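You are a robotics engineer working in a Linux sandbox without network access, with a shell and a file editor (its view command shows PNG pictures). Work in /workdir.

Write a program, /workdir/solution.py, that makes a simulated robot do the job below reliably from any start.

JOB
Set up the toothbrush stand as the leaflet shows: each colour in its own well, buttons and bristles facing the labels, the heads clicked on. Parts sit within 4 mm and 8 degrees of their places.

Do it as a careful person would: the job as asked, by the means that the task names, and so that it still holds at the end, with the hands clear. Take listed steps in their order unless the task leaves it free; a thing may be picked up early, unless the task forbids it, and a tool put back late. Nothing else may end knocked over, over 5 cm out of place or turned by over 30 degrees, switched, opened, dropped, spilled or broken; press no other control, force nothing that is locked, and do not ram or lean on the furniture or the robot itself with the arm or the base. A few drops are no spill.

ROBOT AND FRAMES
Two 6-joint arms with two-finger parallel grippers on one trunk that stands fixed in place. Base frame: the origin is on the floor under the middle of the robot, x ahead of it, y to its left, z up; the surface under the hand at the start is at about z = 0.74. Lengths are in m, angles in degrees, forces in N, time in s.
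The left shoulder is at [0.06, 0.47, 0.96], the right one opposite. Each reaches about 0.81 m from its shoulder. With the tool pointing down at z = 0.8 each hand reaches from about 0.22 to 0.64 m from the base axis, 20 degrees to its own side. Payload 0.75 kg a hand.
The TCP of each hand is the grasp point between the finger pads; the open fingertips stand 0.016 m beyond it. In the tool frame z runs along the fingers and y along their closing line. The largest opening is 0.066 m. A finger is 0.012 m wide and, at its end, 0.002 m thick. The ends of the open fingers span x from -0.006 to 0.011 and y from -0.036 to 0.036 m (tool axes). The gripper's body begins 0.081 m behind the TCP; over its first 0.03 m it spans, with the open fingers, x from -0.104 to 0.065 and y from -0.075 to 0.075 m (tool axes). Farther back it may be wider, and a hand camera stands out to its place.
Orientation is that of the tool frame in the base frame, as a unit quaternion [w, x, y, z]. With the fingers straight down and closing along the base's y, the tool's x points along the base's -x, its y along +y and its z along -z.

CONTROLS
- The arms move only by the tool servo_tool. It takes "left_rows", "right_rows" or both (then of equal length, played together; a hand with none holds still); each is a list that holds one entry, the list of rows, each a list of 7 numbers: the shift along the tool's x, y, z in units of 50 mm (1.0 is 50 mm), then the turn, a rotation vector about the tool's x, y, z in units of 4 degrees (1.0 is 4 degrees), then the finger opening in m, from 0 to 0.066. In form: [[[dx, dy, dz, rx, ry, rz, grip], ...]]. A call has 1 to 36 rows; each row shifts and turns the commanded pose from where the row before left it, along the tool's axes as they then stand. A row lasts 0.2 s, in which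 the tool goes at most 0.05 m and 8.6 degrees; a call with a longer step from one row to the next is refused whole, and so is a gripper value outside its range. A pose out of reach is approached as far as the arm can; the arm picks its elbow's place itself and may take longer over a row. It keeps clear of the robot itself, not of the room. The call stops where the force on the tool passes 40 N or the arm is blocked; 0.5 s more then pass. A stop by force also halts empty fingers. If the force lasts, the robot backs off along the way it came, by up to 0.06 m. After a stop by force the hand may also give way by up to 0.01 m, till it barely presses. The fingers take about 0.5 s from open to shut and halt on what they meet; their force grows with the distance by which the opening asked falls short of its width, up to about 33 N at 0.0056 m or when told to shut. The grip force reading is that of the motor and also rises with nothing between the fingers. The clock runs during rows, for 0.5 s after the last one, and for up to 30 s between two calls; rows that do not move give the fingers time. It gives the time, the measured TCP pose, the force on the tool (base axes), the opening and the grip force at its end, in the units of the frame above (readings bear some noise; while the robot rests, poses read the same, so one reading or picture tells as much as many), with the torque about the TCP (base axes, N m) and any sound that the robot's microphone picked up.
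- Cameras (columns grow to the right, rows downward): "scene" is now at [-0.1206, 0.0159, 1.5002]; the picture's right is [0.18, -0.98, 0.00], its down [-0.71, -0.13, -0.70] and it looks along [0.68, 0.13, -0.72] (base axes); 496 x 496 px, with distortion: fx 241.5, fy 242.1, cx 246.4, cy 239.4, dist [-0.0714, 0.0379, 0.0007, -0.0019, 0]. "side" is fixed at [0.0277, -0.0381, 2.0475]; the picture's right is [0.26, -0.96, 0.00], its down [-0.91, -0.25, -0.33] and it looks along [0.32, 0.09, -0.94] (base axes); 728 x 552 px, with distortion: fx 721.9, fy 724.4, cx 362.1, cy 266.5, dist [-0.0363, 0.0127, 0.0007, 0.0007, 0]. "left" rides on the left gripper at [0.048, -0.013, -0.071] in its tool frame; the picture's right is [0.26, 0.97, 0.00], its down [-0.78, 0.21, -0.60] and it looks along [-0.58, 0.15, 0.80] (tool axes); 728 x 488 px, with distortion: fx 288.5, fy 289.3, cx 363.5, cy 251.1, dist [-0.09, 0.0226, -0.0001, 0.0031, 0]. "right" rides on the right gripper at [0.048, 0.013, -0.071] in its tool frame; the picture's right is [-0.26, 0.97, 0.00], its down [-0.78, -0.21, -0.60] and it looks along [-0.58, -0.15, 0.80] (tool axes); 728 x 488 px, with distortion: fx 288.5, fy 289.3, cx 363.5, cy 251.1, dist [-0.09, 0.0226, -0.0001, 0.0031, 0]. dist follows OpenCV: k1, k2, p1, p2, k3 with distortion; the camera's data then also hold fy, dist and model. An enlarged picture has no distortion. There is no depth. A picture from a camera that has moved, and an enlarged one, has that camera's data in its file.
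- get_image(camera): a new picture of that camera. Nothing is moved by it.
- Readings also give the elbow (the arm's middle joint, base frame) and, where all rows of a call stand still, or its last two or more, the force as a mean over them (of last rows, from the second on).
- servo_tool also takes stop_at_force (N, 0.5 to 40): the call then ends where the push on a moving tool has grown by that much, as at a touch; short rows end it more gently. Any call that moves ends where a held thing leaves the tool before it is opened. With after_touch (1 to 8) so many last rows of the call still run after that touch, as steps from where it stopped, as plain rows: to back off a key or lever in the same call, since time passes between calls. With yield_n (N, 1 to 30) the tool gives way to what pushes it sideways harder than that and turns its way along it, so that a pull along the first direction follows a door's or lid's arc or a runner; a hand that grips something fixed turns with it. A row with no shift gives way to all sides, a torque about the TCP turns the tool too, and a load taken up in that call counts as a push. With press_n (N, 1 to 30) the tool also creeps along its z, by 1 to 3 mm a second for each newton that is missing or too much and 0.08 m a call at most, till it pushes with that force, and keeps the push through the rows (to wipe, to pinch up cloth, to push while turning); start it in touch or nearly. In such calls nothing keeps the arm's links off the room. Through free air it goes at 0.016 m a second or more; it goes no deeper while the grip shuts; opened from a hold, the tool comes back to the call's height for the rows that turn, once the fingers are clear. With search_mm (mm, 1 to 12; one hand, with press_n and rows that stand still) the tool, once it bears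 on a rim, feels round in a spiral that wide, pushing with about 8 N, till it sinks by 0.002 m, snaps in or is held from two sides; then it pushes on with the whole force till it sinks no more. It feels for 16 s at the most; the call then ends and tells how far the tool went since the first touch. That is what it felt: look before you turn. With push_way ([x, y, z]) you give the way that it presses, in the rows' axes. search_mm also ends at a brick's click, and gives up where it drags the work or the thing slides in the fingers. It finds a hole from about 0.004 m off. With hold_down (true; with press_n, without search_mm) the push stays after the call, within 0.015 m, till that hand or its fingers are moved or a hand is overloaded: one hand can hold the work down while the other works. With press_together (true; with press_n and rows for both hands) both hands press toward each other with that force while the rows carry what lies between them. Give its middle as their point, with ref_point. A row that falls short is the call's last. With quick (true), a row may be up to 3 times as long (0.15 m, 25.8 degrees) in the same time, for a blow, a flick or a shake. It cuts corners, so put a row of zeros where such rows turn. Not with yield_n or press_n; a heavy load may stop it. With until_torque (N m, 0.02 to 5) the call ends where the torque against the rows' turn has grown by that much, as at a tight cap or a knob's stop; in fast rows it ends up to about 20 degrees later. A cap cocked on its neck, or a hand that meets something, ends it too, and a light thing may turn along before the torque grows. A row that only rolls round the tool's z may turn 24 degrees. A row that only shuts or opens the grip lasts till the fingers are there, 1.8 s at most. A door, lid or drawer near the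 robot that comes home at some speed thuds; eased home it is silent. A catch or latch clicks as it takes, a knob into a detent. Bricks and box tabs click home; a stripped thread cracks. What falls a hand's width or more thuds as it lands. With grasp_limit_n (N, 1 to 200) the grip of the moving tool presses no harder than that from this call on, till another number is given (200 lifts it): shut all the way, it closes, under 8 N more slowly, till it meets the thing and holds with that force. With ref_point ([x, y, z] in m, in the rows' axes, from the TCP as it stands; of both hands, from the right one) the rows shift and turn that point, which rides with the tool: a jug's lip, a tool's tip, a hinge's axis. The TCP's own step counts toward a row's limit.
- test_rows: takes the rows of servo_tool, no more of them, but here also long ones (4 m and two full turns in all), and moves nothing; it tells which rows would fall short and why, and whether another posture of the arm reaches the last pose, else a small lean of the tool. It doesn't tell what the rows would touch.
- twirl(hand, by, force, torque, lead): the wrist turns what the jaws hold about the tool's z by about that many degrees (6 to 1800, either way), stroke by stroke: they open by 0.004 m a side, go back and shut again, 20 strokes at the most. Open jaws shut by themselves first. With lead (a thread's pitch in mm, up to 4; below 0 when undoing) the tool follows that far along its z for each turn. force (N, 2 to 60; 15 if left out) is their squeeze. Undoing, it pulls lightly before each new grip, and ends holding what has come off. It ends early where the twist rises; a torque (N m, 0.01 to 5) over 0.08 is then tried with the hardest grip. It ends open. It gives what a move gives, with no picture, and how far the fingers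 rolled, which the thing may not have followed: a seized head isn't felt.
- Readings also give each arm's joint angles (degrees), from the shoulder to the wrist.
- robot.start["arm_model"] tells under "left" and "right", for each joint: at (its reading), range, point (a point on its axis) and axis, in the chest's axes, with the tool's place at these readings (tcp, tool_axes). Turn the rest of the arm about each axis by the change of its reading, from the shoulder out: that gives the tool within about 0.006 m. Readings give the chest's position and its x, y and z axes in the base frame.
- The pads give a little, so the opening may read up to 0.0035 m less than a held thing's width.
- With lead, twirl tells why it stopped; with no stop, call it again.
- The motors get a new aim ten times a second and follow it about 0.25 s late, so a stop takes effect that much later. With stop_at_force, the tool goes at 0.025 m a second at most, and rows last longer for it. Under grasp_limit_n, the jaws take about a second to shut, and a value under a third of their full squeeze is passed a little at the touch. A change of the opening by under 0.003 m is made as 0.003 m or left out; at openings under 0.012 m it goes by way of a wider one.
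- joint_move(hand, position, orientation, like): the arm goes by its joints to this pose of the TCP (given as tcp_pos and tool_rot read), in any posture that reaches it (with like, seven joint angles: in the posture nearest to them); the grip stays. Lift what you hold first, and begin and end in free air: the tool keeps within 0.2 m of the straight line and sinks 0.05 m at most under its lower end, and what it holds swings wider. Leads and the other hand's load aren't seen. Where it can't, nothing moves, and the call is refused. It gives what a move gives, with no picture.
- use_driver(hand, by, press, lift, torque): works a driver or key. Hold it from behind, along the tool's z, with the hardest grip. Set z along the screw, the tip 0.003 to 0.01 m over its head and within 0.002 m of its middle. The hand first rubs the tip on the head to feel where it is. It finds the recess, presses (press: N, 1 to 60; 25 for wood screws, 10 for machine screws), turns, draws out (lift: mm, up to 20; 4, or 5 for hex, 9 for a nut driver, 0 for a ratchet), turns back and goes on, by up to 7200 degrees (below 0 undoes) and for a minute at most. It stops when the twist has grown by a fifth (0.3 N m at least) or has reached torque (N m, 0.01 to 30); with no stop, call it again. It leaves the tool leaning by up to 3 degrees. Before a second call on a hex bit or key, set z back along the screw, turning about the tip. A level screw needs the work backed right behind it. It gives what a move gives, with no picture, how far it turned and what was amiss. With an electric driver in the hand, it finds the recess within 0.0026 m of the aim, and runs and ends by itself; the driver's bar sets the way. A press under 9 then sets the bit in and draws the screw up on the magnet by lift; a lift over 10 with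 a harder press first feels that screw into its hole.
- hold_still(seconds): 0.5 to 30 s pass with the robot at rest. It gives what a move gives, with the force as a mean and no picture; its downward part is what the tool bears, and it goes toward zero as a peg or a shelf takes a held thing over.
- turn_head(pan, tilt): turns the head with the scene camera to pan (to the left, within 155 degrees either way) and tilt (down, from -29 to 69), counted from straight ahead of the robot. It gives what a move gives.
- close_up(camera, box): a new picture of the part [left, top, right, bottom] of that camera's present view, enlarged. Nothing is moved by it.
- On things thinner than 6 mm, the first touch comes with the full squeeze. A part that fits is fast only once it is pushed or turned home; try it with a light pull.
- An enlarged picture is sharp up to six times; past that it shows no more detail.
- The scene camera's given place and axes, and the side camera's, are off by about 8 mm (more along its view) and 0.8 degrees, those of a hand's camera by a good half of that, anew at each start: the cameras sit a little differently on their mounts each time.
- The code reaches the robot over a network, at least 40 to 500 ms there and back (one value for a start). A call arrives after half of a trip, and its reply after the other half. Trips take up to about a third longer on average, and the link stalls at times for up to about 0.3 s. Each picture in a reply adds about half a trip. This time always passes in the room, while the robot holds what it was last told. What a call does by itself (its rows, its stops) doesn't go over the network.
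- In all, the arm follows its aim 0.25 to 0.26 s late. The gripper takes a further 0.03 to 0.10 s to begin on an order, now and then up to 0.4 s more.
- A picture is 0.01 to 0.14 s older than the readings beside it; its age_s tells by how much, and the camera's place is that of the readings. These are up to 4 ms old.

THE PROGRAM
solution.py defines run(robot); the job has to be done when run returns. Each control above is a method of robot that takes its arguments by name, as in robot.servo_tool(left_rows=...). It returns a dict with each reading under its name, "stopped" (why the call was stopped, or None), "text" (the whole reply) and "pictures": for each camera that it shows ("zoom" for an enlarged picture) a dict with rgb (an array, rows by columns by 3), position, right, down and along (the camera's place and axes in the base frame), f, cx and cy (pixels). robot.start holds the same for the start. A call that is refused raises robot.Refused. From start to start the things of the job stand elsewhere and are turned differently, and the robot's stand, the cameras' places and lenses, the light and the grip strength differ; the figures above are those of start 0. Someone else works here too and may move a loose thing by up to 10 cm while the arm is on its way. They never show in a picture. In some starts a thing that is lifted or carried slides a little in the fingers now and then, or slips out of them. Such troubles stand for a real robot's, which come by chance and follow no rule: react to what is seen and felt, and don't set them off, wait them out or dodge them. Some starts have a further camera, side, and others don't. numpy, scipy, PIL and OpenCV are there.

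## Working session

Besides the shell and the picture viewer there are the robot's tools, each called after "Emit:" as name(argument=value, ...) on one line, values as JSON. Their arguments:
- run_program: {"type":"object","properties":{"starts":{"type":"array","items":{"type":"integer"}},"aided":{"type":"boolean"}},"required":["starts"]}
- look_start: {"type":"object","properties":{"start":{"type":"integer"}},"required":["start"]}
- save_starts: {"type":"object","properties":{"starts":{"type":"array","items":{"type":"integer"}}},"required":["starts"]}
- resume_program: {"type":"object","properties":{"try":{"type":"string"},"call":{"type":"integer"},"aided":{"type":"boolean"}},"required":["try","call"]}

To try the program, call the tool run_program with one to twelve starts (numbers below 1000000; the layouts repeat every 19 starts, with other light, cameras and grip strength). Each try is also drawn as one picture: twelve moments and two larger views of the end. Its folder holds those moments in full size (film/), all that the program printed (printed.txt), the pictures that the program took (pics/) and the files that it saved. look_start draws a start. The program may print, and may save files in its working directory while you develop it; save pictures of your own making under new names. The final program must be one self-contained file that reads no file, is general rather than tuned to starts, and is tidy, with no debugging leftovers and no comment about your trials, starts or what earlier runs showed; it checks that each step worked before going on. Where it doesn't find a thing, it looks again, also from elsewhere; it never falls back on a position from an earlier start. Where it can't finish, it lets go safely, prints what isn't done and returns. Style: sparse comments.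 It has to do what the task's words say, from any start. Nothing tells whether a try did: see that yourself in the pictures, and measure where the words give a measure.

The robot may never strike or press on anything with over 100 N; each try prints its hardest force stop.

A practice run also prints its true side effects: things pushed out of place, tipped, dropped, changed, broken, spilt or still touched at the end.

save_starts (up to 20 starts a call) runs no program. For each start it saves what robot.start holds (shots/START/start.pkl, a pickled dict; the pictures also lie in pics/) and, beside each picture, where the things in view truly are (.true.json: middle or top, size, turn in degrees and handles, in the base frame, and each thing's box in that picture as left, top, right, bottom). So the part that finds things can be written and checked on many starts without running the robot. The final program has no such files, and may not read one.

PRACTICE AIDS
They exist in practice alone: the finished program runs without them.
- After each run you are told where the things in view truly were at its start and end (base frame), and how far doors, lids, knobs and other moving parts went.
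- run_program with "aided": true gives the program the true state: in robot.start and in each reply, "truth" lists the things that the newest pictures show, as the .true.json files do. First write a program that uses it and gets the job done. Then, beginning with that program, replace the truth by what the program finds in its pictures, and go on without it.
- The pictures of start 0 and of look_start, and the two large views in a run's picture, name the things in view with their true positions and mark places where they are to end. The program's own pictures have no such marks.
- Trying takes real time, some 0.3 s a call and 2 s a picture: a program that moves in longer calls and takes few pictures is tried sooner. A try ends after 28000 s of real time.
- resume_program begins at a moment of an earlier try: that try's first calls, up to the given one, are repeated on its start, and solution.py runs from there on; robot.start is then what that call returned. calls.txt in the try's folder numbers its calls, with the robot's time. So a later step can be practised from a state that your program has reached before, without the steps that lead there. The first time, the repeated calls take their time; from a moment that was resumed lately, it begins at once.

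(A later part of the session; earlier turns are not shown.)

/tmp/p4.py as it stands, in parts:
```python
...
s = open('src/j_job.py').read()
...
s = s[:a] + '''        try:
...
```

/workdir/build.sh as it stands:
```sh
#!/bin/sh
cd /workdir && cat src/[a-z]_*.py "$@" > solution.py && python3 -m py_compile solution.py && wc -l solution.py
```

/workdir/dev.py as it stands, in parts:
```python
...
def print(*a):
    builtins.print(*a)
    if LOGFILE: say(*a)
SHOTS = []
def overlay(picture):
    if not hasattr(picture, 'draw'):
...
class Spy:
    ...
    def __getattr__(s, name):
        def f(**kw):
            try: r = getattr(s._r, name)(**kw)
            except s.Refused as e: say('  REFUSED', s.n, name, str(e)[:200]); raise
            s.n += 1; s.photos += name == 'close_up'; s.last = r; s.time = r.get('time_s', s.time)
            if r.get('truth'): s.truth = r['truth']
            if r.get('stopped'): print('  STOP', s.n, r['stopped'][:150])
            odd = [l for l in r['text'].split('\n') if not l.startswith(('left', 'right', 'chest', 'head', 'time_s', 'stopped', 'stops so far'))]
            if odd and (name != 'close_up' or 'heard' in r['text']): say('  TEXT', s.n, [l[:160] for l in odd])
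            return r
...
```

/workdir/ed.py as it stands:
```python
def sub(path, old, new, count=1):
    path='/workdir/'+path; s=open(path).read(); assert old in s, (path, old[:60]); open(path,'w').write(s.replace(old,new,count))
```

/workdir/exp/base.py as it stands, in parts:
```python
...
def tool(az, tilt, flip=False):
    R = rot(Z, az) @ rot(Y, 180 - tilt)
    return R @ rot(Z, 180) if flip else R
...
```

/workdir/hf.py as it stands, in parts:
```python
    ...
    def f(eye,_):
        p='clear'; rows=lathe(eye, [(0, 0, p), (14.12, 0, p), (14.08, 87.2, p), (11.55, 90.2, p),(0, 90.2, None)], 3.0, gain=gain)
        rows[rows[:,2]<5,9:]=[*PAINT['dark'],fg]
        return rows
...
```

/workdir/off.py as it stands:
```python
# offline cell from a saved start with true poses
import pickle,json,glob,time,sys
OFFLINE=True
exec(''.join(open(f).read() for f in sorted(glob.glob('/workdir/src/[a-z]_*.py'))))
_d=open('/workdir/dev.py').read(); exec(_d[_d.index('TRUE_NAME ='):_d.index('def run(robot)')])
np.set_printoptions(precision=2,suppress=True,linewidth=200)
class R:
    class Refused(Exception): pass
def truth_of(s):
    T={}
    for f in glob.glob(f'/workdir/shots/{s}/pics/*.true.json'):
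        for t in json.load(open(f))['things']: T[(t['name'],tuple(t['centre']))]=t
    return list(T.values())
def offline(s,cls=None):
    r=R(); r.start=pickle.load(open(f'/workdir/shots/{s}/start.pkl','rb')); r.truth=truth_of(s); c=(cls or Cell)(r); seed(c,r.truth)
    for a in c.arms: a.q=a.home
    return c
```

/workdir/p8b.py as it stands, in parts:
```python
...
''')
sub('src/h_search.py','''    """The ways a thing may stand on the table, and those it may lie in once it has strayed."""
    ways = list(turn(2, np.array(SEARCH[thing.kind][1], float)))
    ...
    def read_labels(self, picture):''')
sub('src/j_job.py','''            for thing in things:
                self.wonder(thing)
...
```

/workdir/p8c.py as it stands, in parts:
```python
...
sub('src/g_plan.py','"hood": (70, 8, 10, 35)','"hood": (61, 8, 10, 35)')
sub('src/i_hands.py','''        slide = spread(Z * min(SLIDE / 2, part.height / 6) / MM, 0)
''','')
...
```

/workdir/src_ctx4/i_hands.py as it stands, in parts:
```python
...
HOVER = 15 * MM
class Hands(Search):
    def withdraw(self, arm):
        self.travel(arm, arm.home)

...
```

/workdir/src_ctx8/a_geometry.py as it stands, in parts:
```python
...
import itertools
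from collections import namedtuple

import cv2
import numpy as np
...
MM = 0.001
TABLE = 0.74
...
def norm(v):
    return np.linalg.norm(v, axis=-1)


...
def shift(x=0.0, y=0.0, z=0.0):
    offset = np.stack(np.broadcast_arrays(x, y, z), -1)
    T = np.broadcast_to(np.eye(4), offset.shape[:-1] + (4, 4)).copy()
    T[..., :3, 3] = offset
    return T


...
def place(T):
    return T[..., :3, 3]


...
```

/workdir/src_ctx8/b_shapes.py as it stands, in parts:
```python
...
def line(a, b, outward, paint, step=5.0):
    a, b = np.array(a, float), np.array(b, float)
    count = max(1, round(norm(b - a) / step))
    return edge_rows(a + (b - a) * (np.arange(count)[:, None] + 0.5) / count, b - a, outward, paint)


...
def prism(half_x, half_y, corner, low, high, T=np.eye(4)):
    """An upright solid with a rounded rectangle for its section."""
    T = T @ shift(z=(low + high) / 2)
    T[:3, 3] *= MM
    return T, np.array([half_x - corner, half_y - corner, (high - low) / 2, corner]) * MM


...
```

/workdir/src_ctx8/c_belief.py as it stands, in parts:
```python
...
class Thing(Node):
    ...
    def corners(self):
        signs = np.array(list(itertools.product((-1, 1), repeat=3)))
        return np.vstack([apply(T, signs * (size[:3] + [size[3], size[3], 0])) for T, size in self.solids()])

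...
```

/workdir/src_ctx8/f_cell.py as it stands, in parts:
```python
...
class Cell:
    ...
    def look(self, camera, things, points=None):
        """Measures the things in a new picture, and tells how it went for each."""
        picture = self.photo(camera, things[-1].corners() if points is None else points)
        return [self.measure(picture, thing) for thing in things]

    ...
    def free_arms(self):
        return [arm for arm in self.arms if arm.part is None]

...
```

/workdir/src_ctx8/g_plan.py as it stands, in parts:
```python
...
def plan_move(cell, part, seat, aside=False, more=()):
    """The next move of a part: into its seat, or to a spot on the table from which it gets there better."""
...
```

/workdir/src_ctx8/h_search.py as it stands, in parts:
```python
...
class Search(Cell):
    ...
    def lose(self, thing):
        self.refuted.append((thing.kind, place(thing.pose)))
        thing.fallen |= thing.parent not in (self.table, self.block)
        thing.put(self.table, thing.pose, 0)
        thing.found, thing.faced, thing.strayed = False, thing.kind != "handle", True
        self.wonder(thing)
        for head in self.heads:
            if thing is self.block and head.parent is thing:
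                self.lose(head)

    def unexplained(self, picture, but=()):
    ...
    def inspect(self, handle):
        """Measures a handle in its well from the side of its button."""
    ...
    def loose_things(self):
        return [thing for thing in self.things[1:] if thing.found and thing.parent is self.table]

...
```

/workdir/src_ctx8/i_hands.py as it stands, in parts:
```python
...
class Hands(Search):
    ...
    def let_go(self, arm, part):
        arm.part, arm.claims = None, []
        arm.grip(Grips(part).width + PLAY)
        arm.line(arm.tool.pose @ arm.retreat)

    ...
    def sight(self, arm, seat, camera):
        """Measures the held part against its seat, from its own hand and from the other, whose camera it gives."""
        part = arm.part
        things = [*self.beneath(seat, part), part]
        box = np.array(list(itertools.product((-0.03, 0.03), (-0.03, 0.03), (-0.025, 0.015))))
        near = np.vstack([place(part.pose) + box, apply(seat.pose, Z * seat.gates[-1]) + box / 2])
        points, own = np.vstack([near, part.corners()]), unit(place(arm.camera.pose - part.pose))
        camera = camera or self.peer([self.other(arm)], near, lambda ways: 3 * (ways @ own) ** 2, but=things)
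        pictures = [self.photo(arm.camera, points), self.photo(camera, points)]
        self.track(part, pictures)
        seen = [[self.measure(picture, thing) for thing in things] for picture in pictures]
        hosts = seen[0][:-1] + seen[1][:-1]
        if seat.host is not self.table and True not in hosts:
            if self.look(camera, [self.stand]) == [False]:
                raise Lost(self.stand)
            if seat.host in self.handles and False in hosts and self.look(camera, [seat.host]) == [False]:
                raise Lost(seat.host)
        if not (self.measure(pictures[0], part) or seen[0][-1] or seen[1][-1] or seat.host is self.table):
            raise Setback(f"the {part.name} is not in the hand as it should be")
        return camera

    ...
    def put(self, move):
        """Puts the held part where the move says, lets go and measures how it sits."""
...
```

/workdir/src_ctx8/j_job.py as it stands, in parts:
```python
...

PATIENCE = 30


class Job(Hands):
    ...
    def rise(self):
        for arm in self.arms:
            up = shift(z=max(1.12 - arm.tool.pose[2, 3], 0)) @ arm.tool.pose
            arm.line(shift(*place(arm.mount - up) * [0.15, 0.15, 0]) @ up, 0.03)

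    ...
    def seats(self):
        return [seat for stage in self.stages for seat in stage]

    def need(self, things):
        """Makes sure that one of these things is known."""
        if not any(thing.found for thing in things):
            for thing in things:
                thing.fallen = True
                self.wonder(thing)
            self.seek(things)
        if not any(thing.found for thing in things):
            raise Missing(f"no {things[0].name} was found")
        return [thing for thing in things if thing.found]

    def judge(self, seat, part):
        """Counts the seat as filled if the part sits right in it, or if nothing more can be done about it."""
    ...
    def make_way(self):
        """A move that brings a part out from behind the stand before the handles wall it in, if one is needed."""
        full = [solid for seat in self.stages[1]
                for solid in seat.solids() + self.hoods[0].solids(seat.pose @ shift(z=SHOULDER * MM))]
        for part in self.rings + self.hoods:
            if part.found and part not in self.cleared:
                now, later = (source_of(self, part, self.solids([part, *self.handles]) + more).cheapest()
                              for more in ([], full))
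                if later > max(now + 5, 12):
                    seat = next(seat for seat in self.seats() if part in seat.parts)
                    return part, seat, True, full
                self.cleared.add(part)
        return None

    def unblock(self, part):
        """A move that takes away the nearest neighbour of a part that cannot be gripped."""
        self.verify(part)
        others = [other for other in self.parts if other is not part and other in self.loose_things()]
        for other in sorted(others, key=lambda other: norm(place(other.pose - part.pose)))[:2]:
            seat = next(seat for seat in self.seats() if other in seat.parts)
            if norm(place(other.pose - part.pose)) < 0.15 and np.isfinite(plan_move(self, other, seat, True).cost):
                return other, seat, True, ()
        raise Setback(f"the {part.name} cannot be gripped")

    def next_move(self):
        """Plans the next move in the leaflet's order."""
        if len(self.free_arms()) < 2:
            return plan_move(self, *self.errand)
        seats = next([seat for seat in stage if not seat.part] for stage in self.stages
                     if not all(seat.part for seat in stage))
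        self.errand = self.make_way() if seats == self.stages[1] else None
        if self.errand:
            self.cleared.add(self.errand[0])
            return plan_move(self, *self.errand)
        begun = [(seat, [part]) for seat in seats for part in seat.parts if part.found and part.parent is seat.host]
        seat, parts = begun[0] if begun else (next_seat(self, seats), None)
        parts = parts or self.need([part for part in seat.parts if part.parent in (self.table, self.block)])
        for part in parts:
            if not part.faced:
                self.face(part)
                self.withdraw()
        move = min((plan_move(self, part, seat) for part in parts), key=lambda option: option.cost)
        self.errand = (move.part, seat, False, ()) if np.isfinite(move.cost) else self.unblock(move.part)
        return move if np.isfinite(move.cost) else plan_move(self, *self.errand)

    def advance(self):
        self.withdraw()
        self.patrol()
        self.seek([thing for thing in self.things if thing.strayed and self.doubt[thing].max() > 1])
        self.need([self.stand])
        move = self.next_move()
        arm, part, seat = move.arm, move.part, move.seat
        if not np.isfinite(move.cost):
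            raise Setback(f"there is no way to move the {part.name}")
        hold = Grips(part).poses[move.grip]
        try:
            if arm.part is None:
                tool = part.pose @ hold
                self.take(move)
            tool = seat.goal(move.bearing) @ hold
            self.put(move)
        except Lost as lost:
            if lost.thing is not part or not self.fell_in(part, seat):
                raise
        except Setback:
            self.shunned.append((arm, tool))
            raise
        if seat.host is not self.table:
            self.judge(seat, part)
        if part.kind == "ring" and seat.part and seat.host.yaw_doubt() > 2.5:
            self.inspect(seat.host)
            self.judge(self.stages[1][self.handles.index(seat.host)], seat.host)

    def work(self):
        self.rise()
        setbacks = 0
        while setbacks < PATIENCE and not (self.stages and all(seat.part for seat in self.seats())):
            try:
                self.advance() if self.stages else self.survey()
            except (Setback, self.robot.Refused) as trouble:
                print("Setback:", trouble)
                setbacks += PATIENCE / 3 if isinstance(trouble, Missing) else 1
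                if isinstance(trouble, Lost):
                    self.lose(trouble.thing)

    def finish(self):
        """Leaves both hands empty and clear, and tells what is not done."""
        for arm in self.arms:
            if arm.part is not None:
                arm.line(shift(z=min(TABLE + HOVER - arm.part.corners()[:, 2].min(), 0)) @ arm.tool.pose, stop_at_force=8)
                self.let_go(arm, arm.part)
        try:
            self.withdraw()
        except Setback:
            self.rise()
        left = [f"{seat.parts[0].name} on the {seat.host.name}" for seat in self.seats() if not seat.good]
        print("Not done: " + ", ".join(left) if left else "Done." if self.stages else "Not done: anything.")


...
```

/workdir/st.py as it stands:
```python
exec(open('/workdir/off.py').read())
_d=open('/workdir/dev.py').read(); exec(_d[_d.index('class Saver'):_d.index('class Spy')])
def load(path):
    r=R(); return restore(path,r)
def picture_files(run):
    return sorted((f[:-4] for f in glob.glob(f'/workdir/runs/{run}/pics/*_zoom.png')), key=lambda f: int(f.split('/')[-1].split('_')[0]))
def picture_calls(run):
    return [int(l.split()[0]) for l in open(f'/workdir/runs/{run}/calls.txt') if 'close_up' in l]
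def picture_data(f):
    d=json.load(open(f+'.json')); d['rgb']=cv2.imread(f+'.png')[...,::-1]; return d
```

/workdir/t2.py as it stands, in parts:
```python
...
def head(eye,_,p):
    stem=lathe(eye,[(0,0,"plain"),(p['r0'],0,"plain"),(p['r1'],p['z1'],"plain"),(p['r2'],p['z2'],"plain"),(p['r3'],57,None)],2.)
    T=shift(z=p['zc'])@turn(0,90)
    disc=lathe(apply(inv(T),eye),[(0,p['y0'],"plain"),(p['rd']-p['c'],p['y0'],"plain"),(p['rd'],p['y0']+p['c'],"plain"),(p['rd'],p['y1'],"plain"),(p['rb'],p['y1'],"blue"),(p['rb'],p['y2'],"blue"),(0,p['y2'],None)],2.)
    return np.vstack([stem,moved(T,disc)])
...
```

```bash
cd /workdir; rm -rf src_ctx8; cp -r src src_ctx8; cat ed.py; cat dry.py; cat hf.py; cat drop.py
```

```text
def sub(path, old, new, count=1):
    path='/workdir/'+path; s=open(path).read(); assert old in s, (path, old[:60]); open(path,'w').write(s.replace(old,new,count))
exec(open('off.py').read())
import traceback
N=dict(calls=0,pics=0); OUT=[]; GAP=[]
def send(self,aims,rest=1,**o):
    N['calls']+=1
    if len(aims):
        c=self.cell; qs=np.array(aims)
        if not getattr(c,'close',0): GAP.append(c.room(self,qs,c.solids([self.part])).min())
        self.q=self.aim=aims[-1]
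    if self.opening>0: self.width=self.opening
    elif 'grasp_limit_n' in o: self.width=2*RADIUS[self.cell.errand[0].kind]*MM-.001
    return True
Arm.send=send; Arm.jump=lambda s,aim:send(s,[aim]); Arm.lead=lambda s,q:0*q; Arm.learn=lambda s,q:None
def push(s,*a): s.q=s.solve(shift(z=-.014*(not s.cell.clicked))@s.tool.pose); s.cell.clicked=True; return True
Arm.push=push
_line=Arm.line
def line_(s,*a,**k):
    s.cell.close=1; r=_line(s,*a,**k); s.cell.close=0; return r
Arm.line=line_
_creep=Arm.creep
def creep_(s,*a,**k):
    s.cell.close=1; _creep(s,*a,**k); s.cell.close=0
Arm.creep=creep_
def photo(s,cam,pts):
    N['pics']+=1; b=cam.box(pts); k=cam.size[0]/(b[2]-b[0]); p=object.__new__(Picture); p.camera=cam; p.f=cam.lens[0,0]*k; p.centre=(cam.lens[:2,2]-b[:2])*k; p.size=cam.size.astype(int); return p
Cell.photo=photo
def measure(s,p,t):
    n=len(s.viewer(p,t)(inv(p.camera.pose)@t.pose))
    if n<14 and t is (s.errand or [0])[0]: OUT.append(f'({p.camera.name} blind)')
    return True if n>=14 else None
Cell.measure=measure
Search.front=lambda s,p,t:(0,15,0); Search.patrol=Search.calibrate=Search.comb=lambda *a:None
_put=Hands.put
def put(s,m):
    _put(s,m); OUT.append(f"{m.part.kind[:4]} {m.arm.side[0]} t{TILTS[m.grip[0]]} c{m.cost:.0f}"+(f' via{m.seat.T[:2,3]}' if m.seat.host is s.table else ''))
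Hands.put=put
_peer=Cell.peer
def peer(s,*a,**k):
    c=_peer(s,*a,**k)
    if c is s.camera: OUT.append('(no vantage)')
    return c
Cell.peer=peer
_route=Cell.route
def route(s,arm,goal):
    try: return _route(s,arm,goal)
    except Setback:
        import inspect
        print('NOWAY',len(OUT),[f.function for f in inspect.stack()[1:5]],arm.side,arm.part and arm.part.name,arm.q.round(),goal.round(),'room',s.room(arm,np.array([arm.q,goal]),s.solids([arm.part]))*1e3,place(arm.tool_at(np.array([arm.q,goal])))); raise
Cell.route=route
for s in map(int,sys.argv[1:]):
    c=offline(s,Job); t0=time.time(); N.update(calls=0,pics=0); OUT.clear(); GAP.clear(); c.labels=np.eye(3)
    if not c.leaflet.known: c.leaflet.rest(c.table,shift(.78,.1,.74)@turn(2,-90),0,0)
    for h in c.heads: h.rest(c.block,inv(c.block.pose)@h.pose,0,IN_SEAT)
    for h in c.handles: h.faced=False
    for k,t in enumerate(c.rings):
        if not t.known: t.rest(c.table,shift(.3+.04*k,.6,.74),0,IN_SEAT)
    try: c.work(); c.finish()
    except Exception: print(traceback.format_exc()[-1200:])
    print(s,'|'.join(OUT),N,'gap',round(min(GAP)*1e3,1),'cpu',round(time.time()-t0),flush=True)
exec(open('st.py').read())
import os,pickle
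plain=OUTLINES['hood']
def variant(gain,fg):
    def f(eye,_):
        p='clear'; rows=lathe(eye, [(0, 0, p), (14.12, 0, p), (14.08, 87.2, p), (11.55, 90.2, p),(0, 90.2, None)], 3.0, gain=gain)
        rows[rows[:,2]<5,9:]=[*PAINT['dark'],fg]
        return rows
    return f
V={"new":(plain,plain)}
_scan=Search.scan
def scan(s,p,t):
    OUTLINES['hood']=CUR[0]; r=_scan(s,p,t); OUTLINES['hood']=CUR[1]; SC.append(r); return r
Search.scan=scan
for run in sorted(os.path.basename(d) for d in glob.glob('runs/02[67]_start*')):
    st=sorted(glob.glob(f'runs/{run}/state*.pkl'))[0]; pf=picture_files(run); out=[]
    for name,CUR in V.items():
        c=load(st); SC=[]
        tp=true_poses(c.robot.truth,c.hoods[0]); off=c.stand.pose@inv(true_poses(c.robot.truth,c.stand)[0]); off[2,3]=0
        tp=[place(off@T) for T in tp]
        for a in c.arms: a.q=a.home
        ps=[Picture(c.camera,picture_data(pf[k])) for k in (1,2,3)]
        for h in c.hoods: h.found=False; h.strayed=False
        e=[]
        for h in c.hoods:
            c.find(h,ps); e.append(f'{min(norm((place(h.pose)-t)[:2]) for t in tp)*1e3:3.0f}' if h.found else '  -')
        first=[g for r in SC[:3] for g in r]
        tr=[max([s for s,T in first if norm((place(T)-t)[:2])<.008],default=0) for t in tp]; fa=max([s for s,T in first if min(norm((place(T)-t)[:2]) for t in tp)>.015],default=0)
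        out.append(name+' '+''.join(e)+' ['+' '.join(f'{v:.2f}'[1:] for v in sorted(tr))+f'|{fa:.2f}]')
    print(run[4:],' '.join(out),flush=True)

# ---- development only: lets parts go on purpose, to practise the recovery
STANDS = np.array([[0.361, 0.069], [0.424, 0.095], [0.5, 0.169], [0.436, 0.224], [0.514, 0.073], [0.467, 0.193], [0.518, 0.147], [0.583, 0.146], [0.533, 0.031], [0.54, 0.181], [0.345, 0.227], [0.385, 0.136], [0.43, 0.112], [0.532, 0.112], [0.413, 0.12], [0.413, 0.211], [0.489, -0.099], [0.468, 0.236], [0.379, 0.085]])
DROPS = {0: [('handle', 'lift'), ('head', 'lift')], 1: [('timer', 'high'), ('hood', 'lift')], 2: [('ring', 'lift'), ('hood', 'high')],
         3: [('handle', 'high'), ('ring', 'high')], 4: [('head', 'high'), ('hood', 'seat')], 5: [('ring', 'seat'), ('head', 'lift')],
         6: [('timer', 'lift'), ('head', 'seat')], 7: [('timer', 'way'), ('hood', 'way')], 8: [('ring', 'way'), ('head', 'way')],
         9: [('handle', 'seat'), ('head', 'high')], 10: [('handle', 'way'), ('ring', 'lift')], 11: [('timer', 'seat'), ('hood', 'high')]}
PLAN = None
def due(cell, part, phase):
    global PLAN
    if PLAN is None:
        c = [t for t in cell.robot.truth if t['name'] == 'toothbrush stand'][0]['centre'][:2]
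        PLAN = list(DROPS.get(int(norm(STANDS - c).argmin()), [])) if 'RESUME' not in globals() else []
    if (part.kind, phase) in PLAN:
        PLAN.remove((part.kind, phase)); print('  DROP', part.name, phase, 'call', cell.robot.n); return True
def release(arm):
    w = min(arm.width + .008, .066); rows = [[0.] * 6 + [float(w)]] * 5 + [[0.] * 7] * 2
    arm.drive('servo_tool', **{arm.side + '_rows': [rows]})
_take2 = Hands.take
def drop_take(self, move):
    _take2(self, move); arm = move.arm
    if due(self, move.part, 'lift'): release(arm)
    if due(self, move.part, 'high'): arm.line(shift(z=.06) @ arm.tool.pose); release(arm)
    if due(self, move.part, 'way'):
        goal = move.seat.goal(move.bearing) @ shift(z=move.seat.entry + .04) @ inv(move.part.T); way = self.route(arm, arm.solve(goal))
        arm.follow(way[:max(1, len(way) // 2)], .03); release(arm)
Hands.take = drop_take
_sight2 = Hands.sight
def drop_sight(self, arm, seat, camera):
    if seat.host is not self.table and due(self, arm.part, 'seat'): release(arm)
    return _sight2(self, arm, seat, camera)
Hands.sight = drop_sight
```

```bash
cd /workdir; cat off.py st.py ly.py; ls runs | tail -30; cat summ.py
```

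```text
# offline cell from a saved start with true poses
import pickle,json,glob,time,sys
OFFLINE=True
exec(''.join(open(f).read() for f in sorted(glob.glob('/workdir/src/[a-z]_*.py'))))
_d=open('/workdir/dev.py').read(); exec(_d[_d.index('TRUE_NAME ='):_d.index('def run(robot)')])
np.set_printoptions(precision=2,suppress=True,linewidth=200)
class R:
    class Refused(Exception): pass
def truth_of(s):
    T={}
    for f in glob.glob(f'/workdir/shots/{s}/pics/*.true.json'):
        for t in json.load(open(f))['things']: T[(t['name'],tuple(t['centre']))]=t
    return list(T.values())
def offline(s,cls=None):
    r=R(); r.start=pickle.load(open(f'/workdir/shots/{s}/start.pkl','rb')); r.truth=truth_of(s); c=(cls or Cell)(r); seed(c,r.truth)
    for a in c.arms: a.q=a.home
    return c
exec(open('/workdir/off.py').read())
_d=open('/workdir/dev.py').read(); exec(_d[_d.index('class Saver'):_d.index('class Spy')])
def load(path):
    r=R(); return restore(path,r)
def picture_files(run):
    return sorted((f[:-4] for f in glob.glob(f'/workdir/runs/{run}/pics/*_zoom.png')), key=lambda f: int(f.split('/')[-1].split('_')[0]))
def picture_calls(run):
    return [int(l.split()[0]) for l in open(f'/workdir/runs/{run}/calls.txt') if 'close_up' in l]
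def picture_data(f):
    d=json.load(open(f+'.json')); d['rgb']=cv2.imread(f+'.png')[...,::-1]; return d
exec(open('st.py').read())
for run,st in (('028_start58','0118'),('028_start61','0766'),('028_start65','0717'),('028_start67','0762'),('028_start64','0102')):
    c=load(f'runs/{run}/state{st}.pkl')
    for a in c.arms: a.q=a.home
    for p in c.parts:
        if p.found and lean(p.pose)>45:
            s=Station(c,p,p.pose,p.lift,c.solids(c.stack(p))); pre={a:v.copy() for a,v in s.costs.items()}; s.check_room()
            print(run,p.name,place(p.pose)*1e3,'axis heading',heading(p.pose[:3,2]).round(),'x.z',p.pose[2,0].round(2))
            tools=p.pose@s.grips.poses; down=(tools[...,2,2]<-.5)&(abs(tools[...,2,1])<.1)
            for a in c.arms:
                print('  ',a.side,'down',down.sum(),'reach',(np.isfinite(pre[a])&down).sum(),'room',(np.isfinite(s.costs[a])&down).sum(),'grip',(np.isfinite(s.costs[a]+s.grips.cost)).sum(), 'min',s.cheapest())
                for i,j in zip(*np.nonzero(down)):
                    if i%3==0 and abs(tools[i,j,2,1])<.045: print('      ',TILTS[i],AZIMUTHS[j],s.joints[a][0,i,j].round(),pre[a][i,j].round(1),s.costs[a][i,j].round(1))
            seat=next(t for t in c.seats() if p in t.parts and not t.part); m=plan_move(c,p,seat); print('   plan',m.cost)
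024_start36
025_start0
026_start16
026_start2
026_start3
026_start8
027_start39
027_start42
027_start43
027_start44
027_start45
027_start47
027_start48
027_start49
027_start50
027_start51
027_start52
027_start53
028_start57
028_start58
028_start59
028_start60
028_start61
028_start62
028_start63
028_start64
028_start65
028_start66
028_start67
028_start68
import pickle, json, glob, numpy as np
from PIL import Image, ImageDraw
for s in range(19):
    st=pickle.load(open(f'shots/{s}/start.pkl','rb'))
    T={}
    for f in glob.glob(f'shots/{s}/pics/*.true.json'):
        for t in json.load(open(f))['things']:
            T[(t['name'],tuple(t['centre']))]=t
    print(s, list(st['pictures']), st['left_tcp_pos'], st['right_tcp_pos'], st['head pan, tilt'], np.round(st['pictures']['scene']['position'],3))
    print('   ', '; '.join(f"{t['name'].replace('brush ','').replace('tooth','')} {t['centre'][0]:.2f},{t['centre'][1]:.2f} y{t['yaw']:.0f}" for k,t in sorted(T.items())))
    if s<19: print('   ', {t['name'].split()[-1]:(t['size'],t['foot_top_z'][0]) for k,t in sorted(T.items())}) if s<3 else None
W=Image.new('RGB',(5*400,4*300))
for s in range(19):
    m=Image.open(f'shots/{s}/pics/000_scene.png').crop((80,120,420,375)).resize((400,300),Image.LANCZOS)
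    ImageDraw.Draw(m).text((3,3),str(s),fill='red')
    W.paste(m,((s%5)*400,(s//5)*300))
W.save('pics/all.png')
```

```bash
cd /workdir; cat > p9a.py <<'EOF'
from ed import sub
# bounds
sub('src/j_job.py', 'PATIENCE = 30\n', 'PATIENCE, MOST_STEPS = 25, 50\n')
sub('src/j_job.py', '''        setbacks = 0
        while setbacks < PATIENCE and not (self.stages and all(seat.part for seat in self.seats())):
            try:
''', '''        setbacks = 0
        for _ in range(MOST_STEPS):
            if setbacks >= PATIENCE or self.stages and all(seat.part for seat in self.seats()):
                break
            try:
''')
# unblock: each neighbour once, and well away
sub('src/j_job.py', '''        others = [other for other in self.parts if other is not part and other in self.loose_things()]
        for other in sorted(others, key=lambda other: norm(place(other.pose - part.pose)))[:2]:
            seat = next(seat for seat in self.seats() if other in seat.parts)
            if norm(place(other.pose - part.pose)) < 0.15 and np.isfinite(plan_move(self, other, seat, True).cost):
                return other, seat, True, ()
''', '''        others = [other for other in self.parts if other is not part and other in self.loose_things()]
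        zone = [prism(125, 125, 125, 0, 10, shift(*place(part.pose)[:2] / MM, TABLE / MM))]
        for other in sorted(others, key=lambda other: norm(place(other.pose - part.pose)))[:2]:
            errand = other, self.seat_of(other), True, zone
            if norm(place(other.pose - part.pose)) < 0.15 and np.isfinite(plan_move(self, *errand).cost):
                return errand
''')
sub('src/j_job.py', '''                    seat = next(seat for seat in self.seats() if part in seat.parts)
                    return part, seat, True, full
''', '''                    return part, self.seat_of(part), True, full
''')
sub('src/j_job.py', '''    def need(self, things):
''', '''    def seat_of(self, part):
        return next(seat for seat in self.seats() if part in seat.parts)

    def lose(self, thing):
        super().lose(thing)
        for seat in self.seats():
            if seat.part is thing:
                seat.part, seat.good = None, False

    def need(self, things):
''')
sub('src/h_search.py', '''        for head in self.heads:
            if thing is self.block and head.parent is thing:
                self.lose(head)
''', '''        for part in self.parts:
            if part.parent is thing and thing is not self.stand:
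                self.lose(part)
''')
sub('src/j_job.py', '''        if len(self.free_arms()) < 2:
            return plan_move(self, *self.errand)
''', '''        if len(self.free_arms()) < 2:
            part, seat, aside, more = self.errand
            return plan_move(self, part, seat, aside or not seat.host.found, more)
''')
sub('src/j_job.py', '''            self.judge(self.stages[1][self.handles.index(seat.host)], seat.host)
''', '''            self.judge(self.seat_of(seat.host), seat.host)
''')
sub('src/j_job.py', '''    def finish(self):
        """Leaves both hands empty and clear, and tells what is not done."""
        for arm in self.arms:
            if arm.part is not None:
                arm.line(shift(z=min(TABLE + HOVER - arm.part.corners()[:, 2].min(), 0)) @ arm.tool.pose, stop_at_force=8)
                self.let_go(arm, arm.part)
        try:
            self.withdraw()
        except Setback:
            self.rise()
''', '''    def set_down(self, arm):
        """Puts the held part on a free spot of the table, or failing that on what is beneath it."""
        move = plan_move(self, arm.part, self.seat_of(arm.part), True)
        with suppress(Setback, self.robot.Refused):
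            if np.isfinite(move.cost):
                self.put(move)
        with suppress(Setback):
            if arm.part is not None:
                drop = max(arm.part.corners()[:, 2].min() - TABLE, 0)
                arm.line(shift(z=-drop) @ arm.tool.pose, stop_at_force=8)
                self.let_go(arm, arm.part)

    def finish(self):
        """Leaves both hands empty and clear, and tells what is not done."""
        for arm in self.arms:
            if arm.part is not None:
                self.set_down(arm)
        try:
            self.withdraw()
        except Setback:
            self.rise()
''')
sub('src/a_geometry.py', 'from collections import namedtuple\n', 'from collections import namedtuple\nfrom contextlib import suppress\n')
sub('src/i_hands.py', '''            if seat.host in self.handles and False in hosts and self.look(camera, [seat.host]) == [False]:
''', '''            if seat.host in self.handles and False in hosts and self.inspect(seat.host) is False:
''')
# dev watchdog
sub('dev.py', '''        def f(**kw):
            try: r''', '''        def f(**kw):
            if time.time() - T_BEGIN > 5400: raise SystemExit('watchdog')
            try: r''')
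sub('dev.py', "SHOTS = []\n", "SHOTS = []; T_BEGIN = time.time()\n")
sub('dev.py', "except Exception: print(traceback", "except (Exception, SystemExit): print(traceback")
sub('dry.py', "Search.front=lambda", "Hands.track=lambda *a:None\nSearch.front=lambda")
sub('hf.py', "h.found=False; h.strayed=False", "h.found=False; h.strayed=False; h.fallen=False")
EOF
python3 p9a.py && ./build.sh dev.py && (OMP_NUM_THREADS=1 timeout 500 python3 hf.py > /tmp/hf.txt 2>&1 & OMP_NUM_THREADS=1 timeout 500 python3 dry.py 0 1 2 3 4 5 6 7 8 > /tmp/dry1.txt 2>&1; wait; cat /tmp/hf.txt; cut -c1-420 /tmp/dry1.txt)
```

```text
2220 solution.py
start16 new   3  1  3 [.47 .51 .60|0.28]
start2 new   1  2  1 [.53 .54 .67|0.44]
start3 new   1  1  1 [.53 .58 .59|0.46]
start8 new   3  3  7 [.57 .61 .63|0.39]
start39 new   1  1  6 [.61 .64 .71|0.44]
start42 new   1  1  2 [.55 .63 .65|0.56]
start43 new   3  6  2 [.53 .65 .68|0.41]
start44 new   3  1  - [.35 .51 .57|0.30]
start45 new   2  1  0 [.53 .54 .56|0.32]
start47 new   2  1  - [.00 .46 .55|0.29]
start48 new   1  1  1 [.54 .55 .60|0.45]
start49 new   2  3  1 [.55 .57 .63|0.39]
start50 new   6  2  1 [.50 .63 .65|0.57]
start51 new   2  1  1 [.58 .59 .61|0.32]
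start52 new   3  1  2 [.52 .53 .61|0.32]
start53 new   2  1  1 [.59 .63 .64|0.27]
Done.
0 time r t25 c0|hand l t20 c0|hand l t20 c0|hand l t20 c0|ring l t15 c0|ring l t15 c0|ring l t15 c0|head l t30 c0|head r t45 c1|head r t35 c1|hood r t35 c0|hood l t40 c1|hood r t70 c5 {'calls': 477, 'pics': 121} gap 10.8 cpu 41
not in truth leaflet
Done.
1 time r t30 c0|hand l t20 c0|hand l t10 c0|hand l t15 c0|ring l t15 c0|ring l t0 c0|ring l t15 c0|head l t25 c1|head l t35 c0|head r t40 c1|hood l t25 c0|hood r t35 c5 via[0.28 0.14]|hood l t30 c0|hood r t45 c0 {'calls': 505, 'pics': 130} gap 10.3 cpu 58
not in truth leaflet
Done.
2 time r t20 c5 via[ 0.36 -0.06]|time l t25 c0|hand l t35 c1|hand l t20 c0|hand l t45 c2|ring l t20 c0|ring l t15 c0|ring l t10 c0|head r t25 c6 via[ 0.28 -0.14]|head l t30 c0|head r t30 c6 via[ 0.32 -0.1 ]|head l t30 c0|head r t30 c6 via[ 0.28 -0.14]|head l t35 c0|hood l t30 c0|hood l t30 c0|hood r t30 c5 via[ 0.36 -0.14]|hood l t35 c0 {'calls': 605, 'pics': 160} gap 10.7 cpu 40
Done.
3 time l t20 c0|hand l t15 c0|hand l t15 c0|hand l t15 c0|ring l t15 c0|ring l t15 c0|ring l t15 c0|head l t25 c1|head l t15 c4|head l t35 c6 via[0.52 0.42]|head l t30 c0|hood l t30 c0|hood l t25 c0|hood r t25 c5 via[ 0.48 -0.06]|hood l t35 c0 {'calls': 529, 'pics': 137} gap 10.7 cpu 43
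not in truth leaflet
Done.
4 time r t25 c0|hand l t20 c0|hand l t20 c0|hand l t15 c0|ring l t15 c0|ring l t20 c0|ring l t25 c0|head l t30 c1|head l t40 c4|head r t45 c1|hood l t30 c1|hood r t35 c5 via[0.36 0.14]|hood l t30 c0|hood r t50 c1 {'calls': 503, 'pics': 129} gap 10.8 cpu 31
not in truth leaflet
NOWAY 9 ['<genexpr>', 'travel', 'take', 'advance'] left None [ 13. -29. 117.   1.  47.  -2.] [-41.  56.  58. -13.  27.  19.] room [32.  16.6] [[0.4  0.55 1.12]
 [0.56 0.01 0.8 ]]
Setback: no way for the left arm
Done.
5 time l t25 c0|hood l t40 c5 via[ 0.28 -0.18]|hand l t15 c0|hand l t15 c0|hand l t15 c0|ring l t15 c0|ring l t15 c0|ring l t15 c0|head l t55 c3|head r t25 c9 via[0.32 0.1 ]|head l t35 c0|head r t40 c6 via[ 0.36 -0.1 ]|head l t30 c0|hood l t35 c0|hood l t50 c3|hood r t30 c5 via[0.44 0.02]|hood l t30 c0 {'calls': 581, 'pics': 153} gap 10.7 cpu 54
not in truth leaflet
Done.
6 time l t25 c0|hand l t20 c0|hand l t20 c0|hand l t15 c0|ring l t15 c0|ring l t15 c0|ring l t15 c0|head l t20 c1|head l t30 c1|head l t30 c0|hood l t30 c0|hood l t30 c0|hood r t60 c2 {'calls': 475, 'pics': 120} gap 9.4 cpu 21
not in truth leaflet
Done.
7 time l t30 c0|hand l t25 c0|hand l t20 c0|hand l t15 c0|ring l t15 c0|ring l t20 c0|ring l t30 c1|head l t40 c3|head r t35 c6 via[0.32 0.14]|head l t30 c0|head r t35 c6 via[0.36 0.14]|head l t40 c0|hood l t45 c1|hood l t35 c0|hood l t35 c0 {'calls': 525, 'pics': 135} gap 10.8 cpu 27
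not in truth leaflet
NOWAY 8 ['<genexpr>', 'travel', 'withdraw', 'advance'] right None [ 51.  37.  96. -27.  73. 145.] [-13. -29. 117.  -1.  47.   2.] room [14.88 32.  ] [[ 0.36 -0.24  0.8 ]
 [ 0.4  -0.55  1.12]]
Done.
8 time r t30 c0|hand l t60 c4|hand l t35 c0|hand l t20 c0|ring r t50 c3|ring l t35 c1|ring l t25 c0|head r t35 c9 via[ 0.36 -0.26]|head r t55 c3|head r t45 c3|head r t45 c1|hood r t65 c2|hood l t50 c1|hood l t35 c0 {'calls': 504, 'pics': 129} gap 10.8 cpu 42
```

```bash
cd /workdir
./build.sh dev.py
```

```text
2220 solution.py
```

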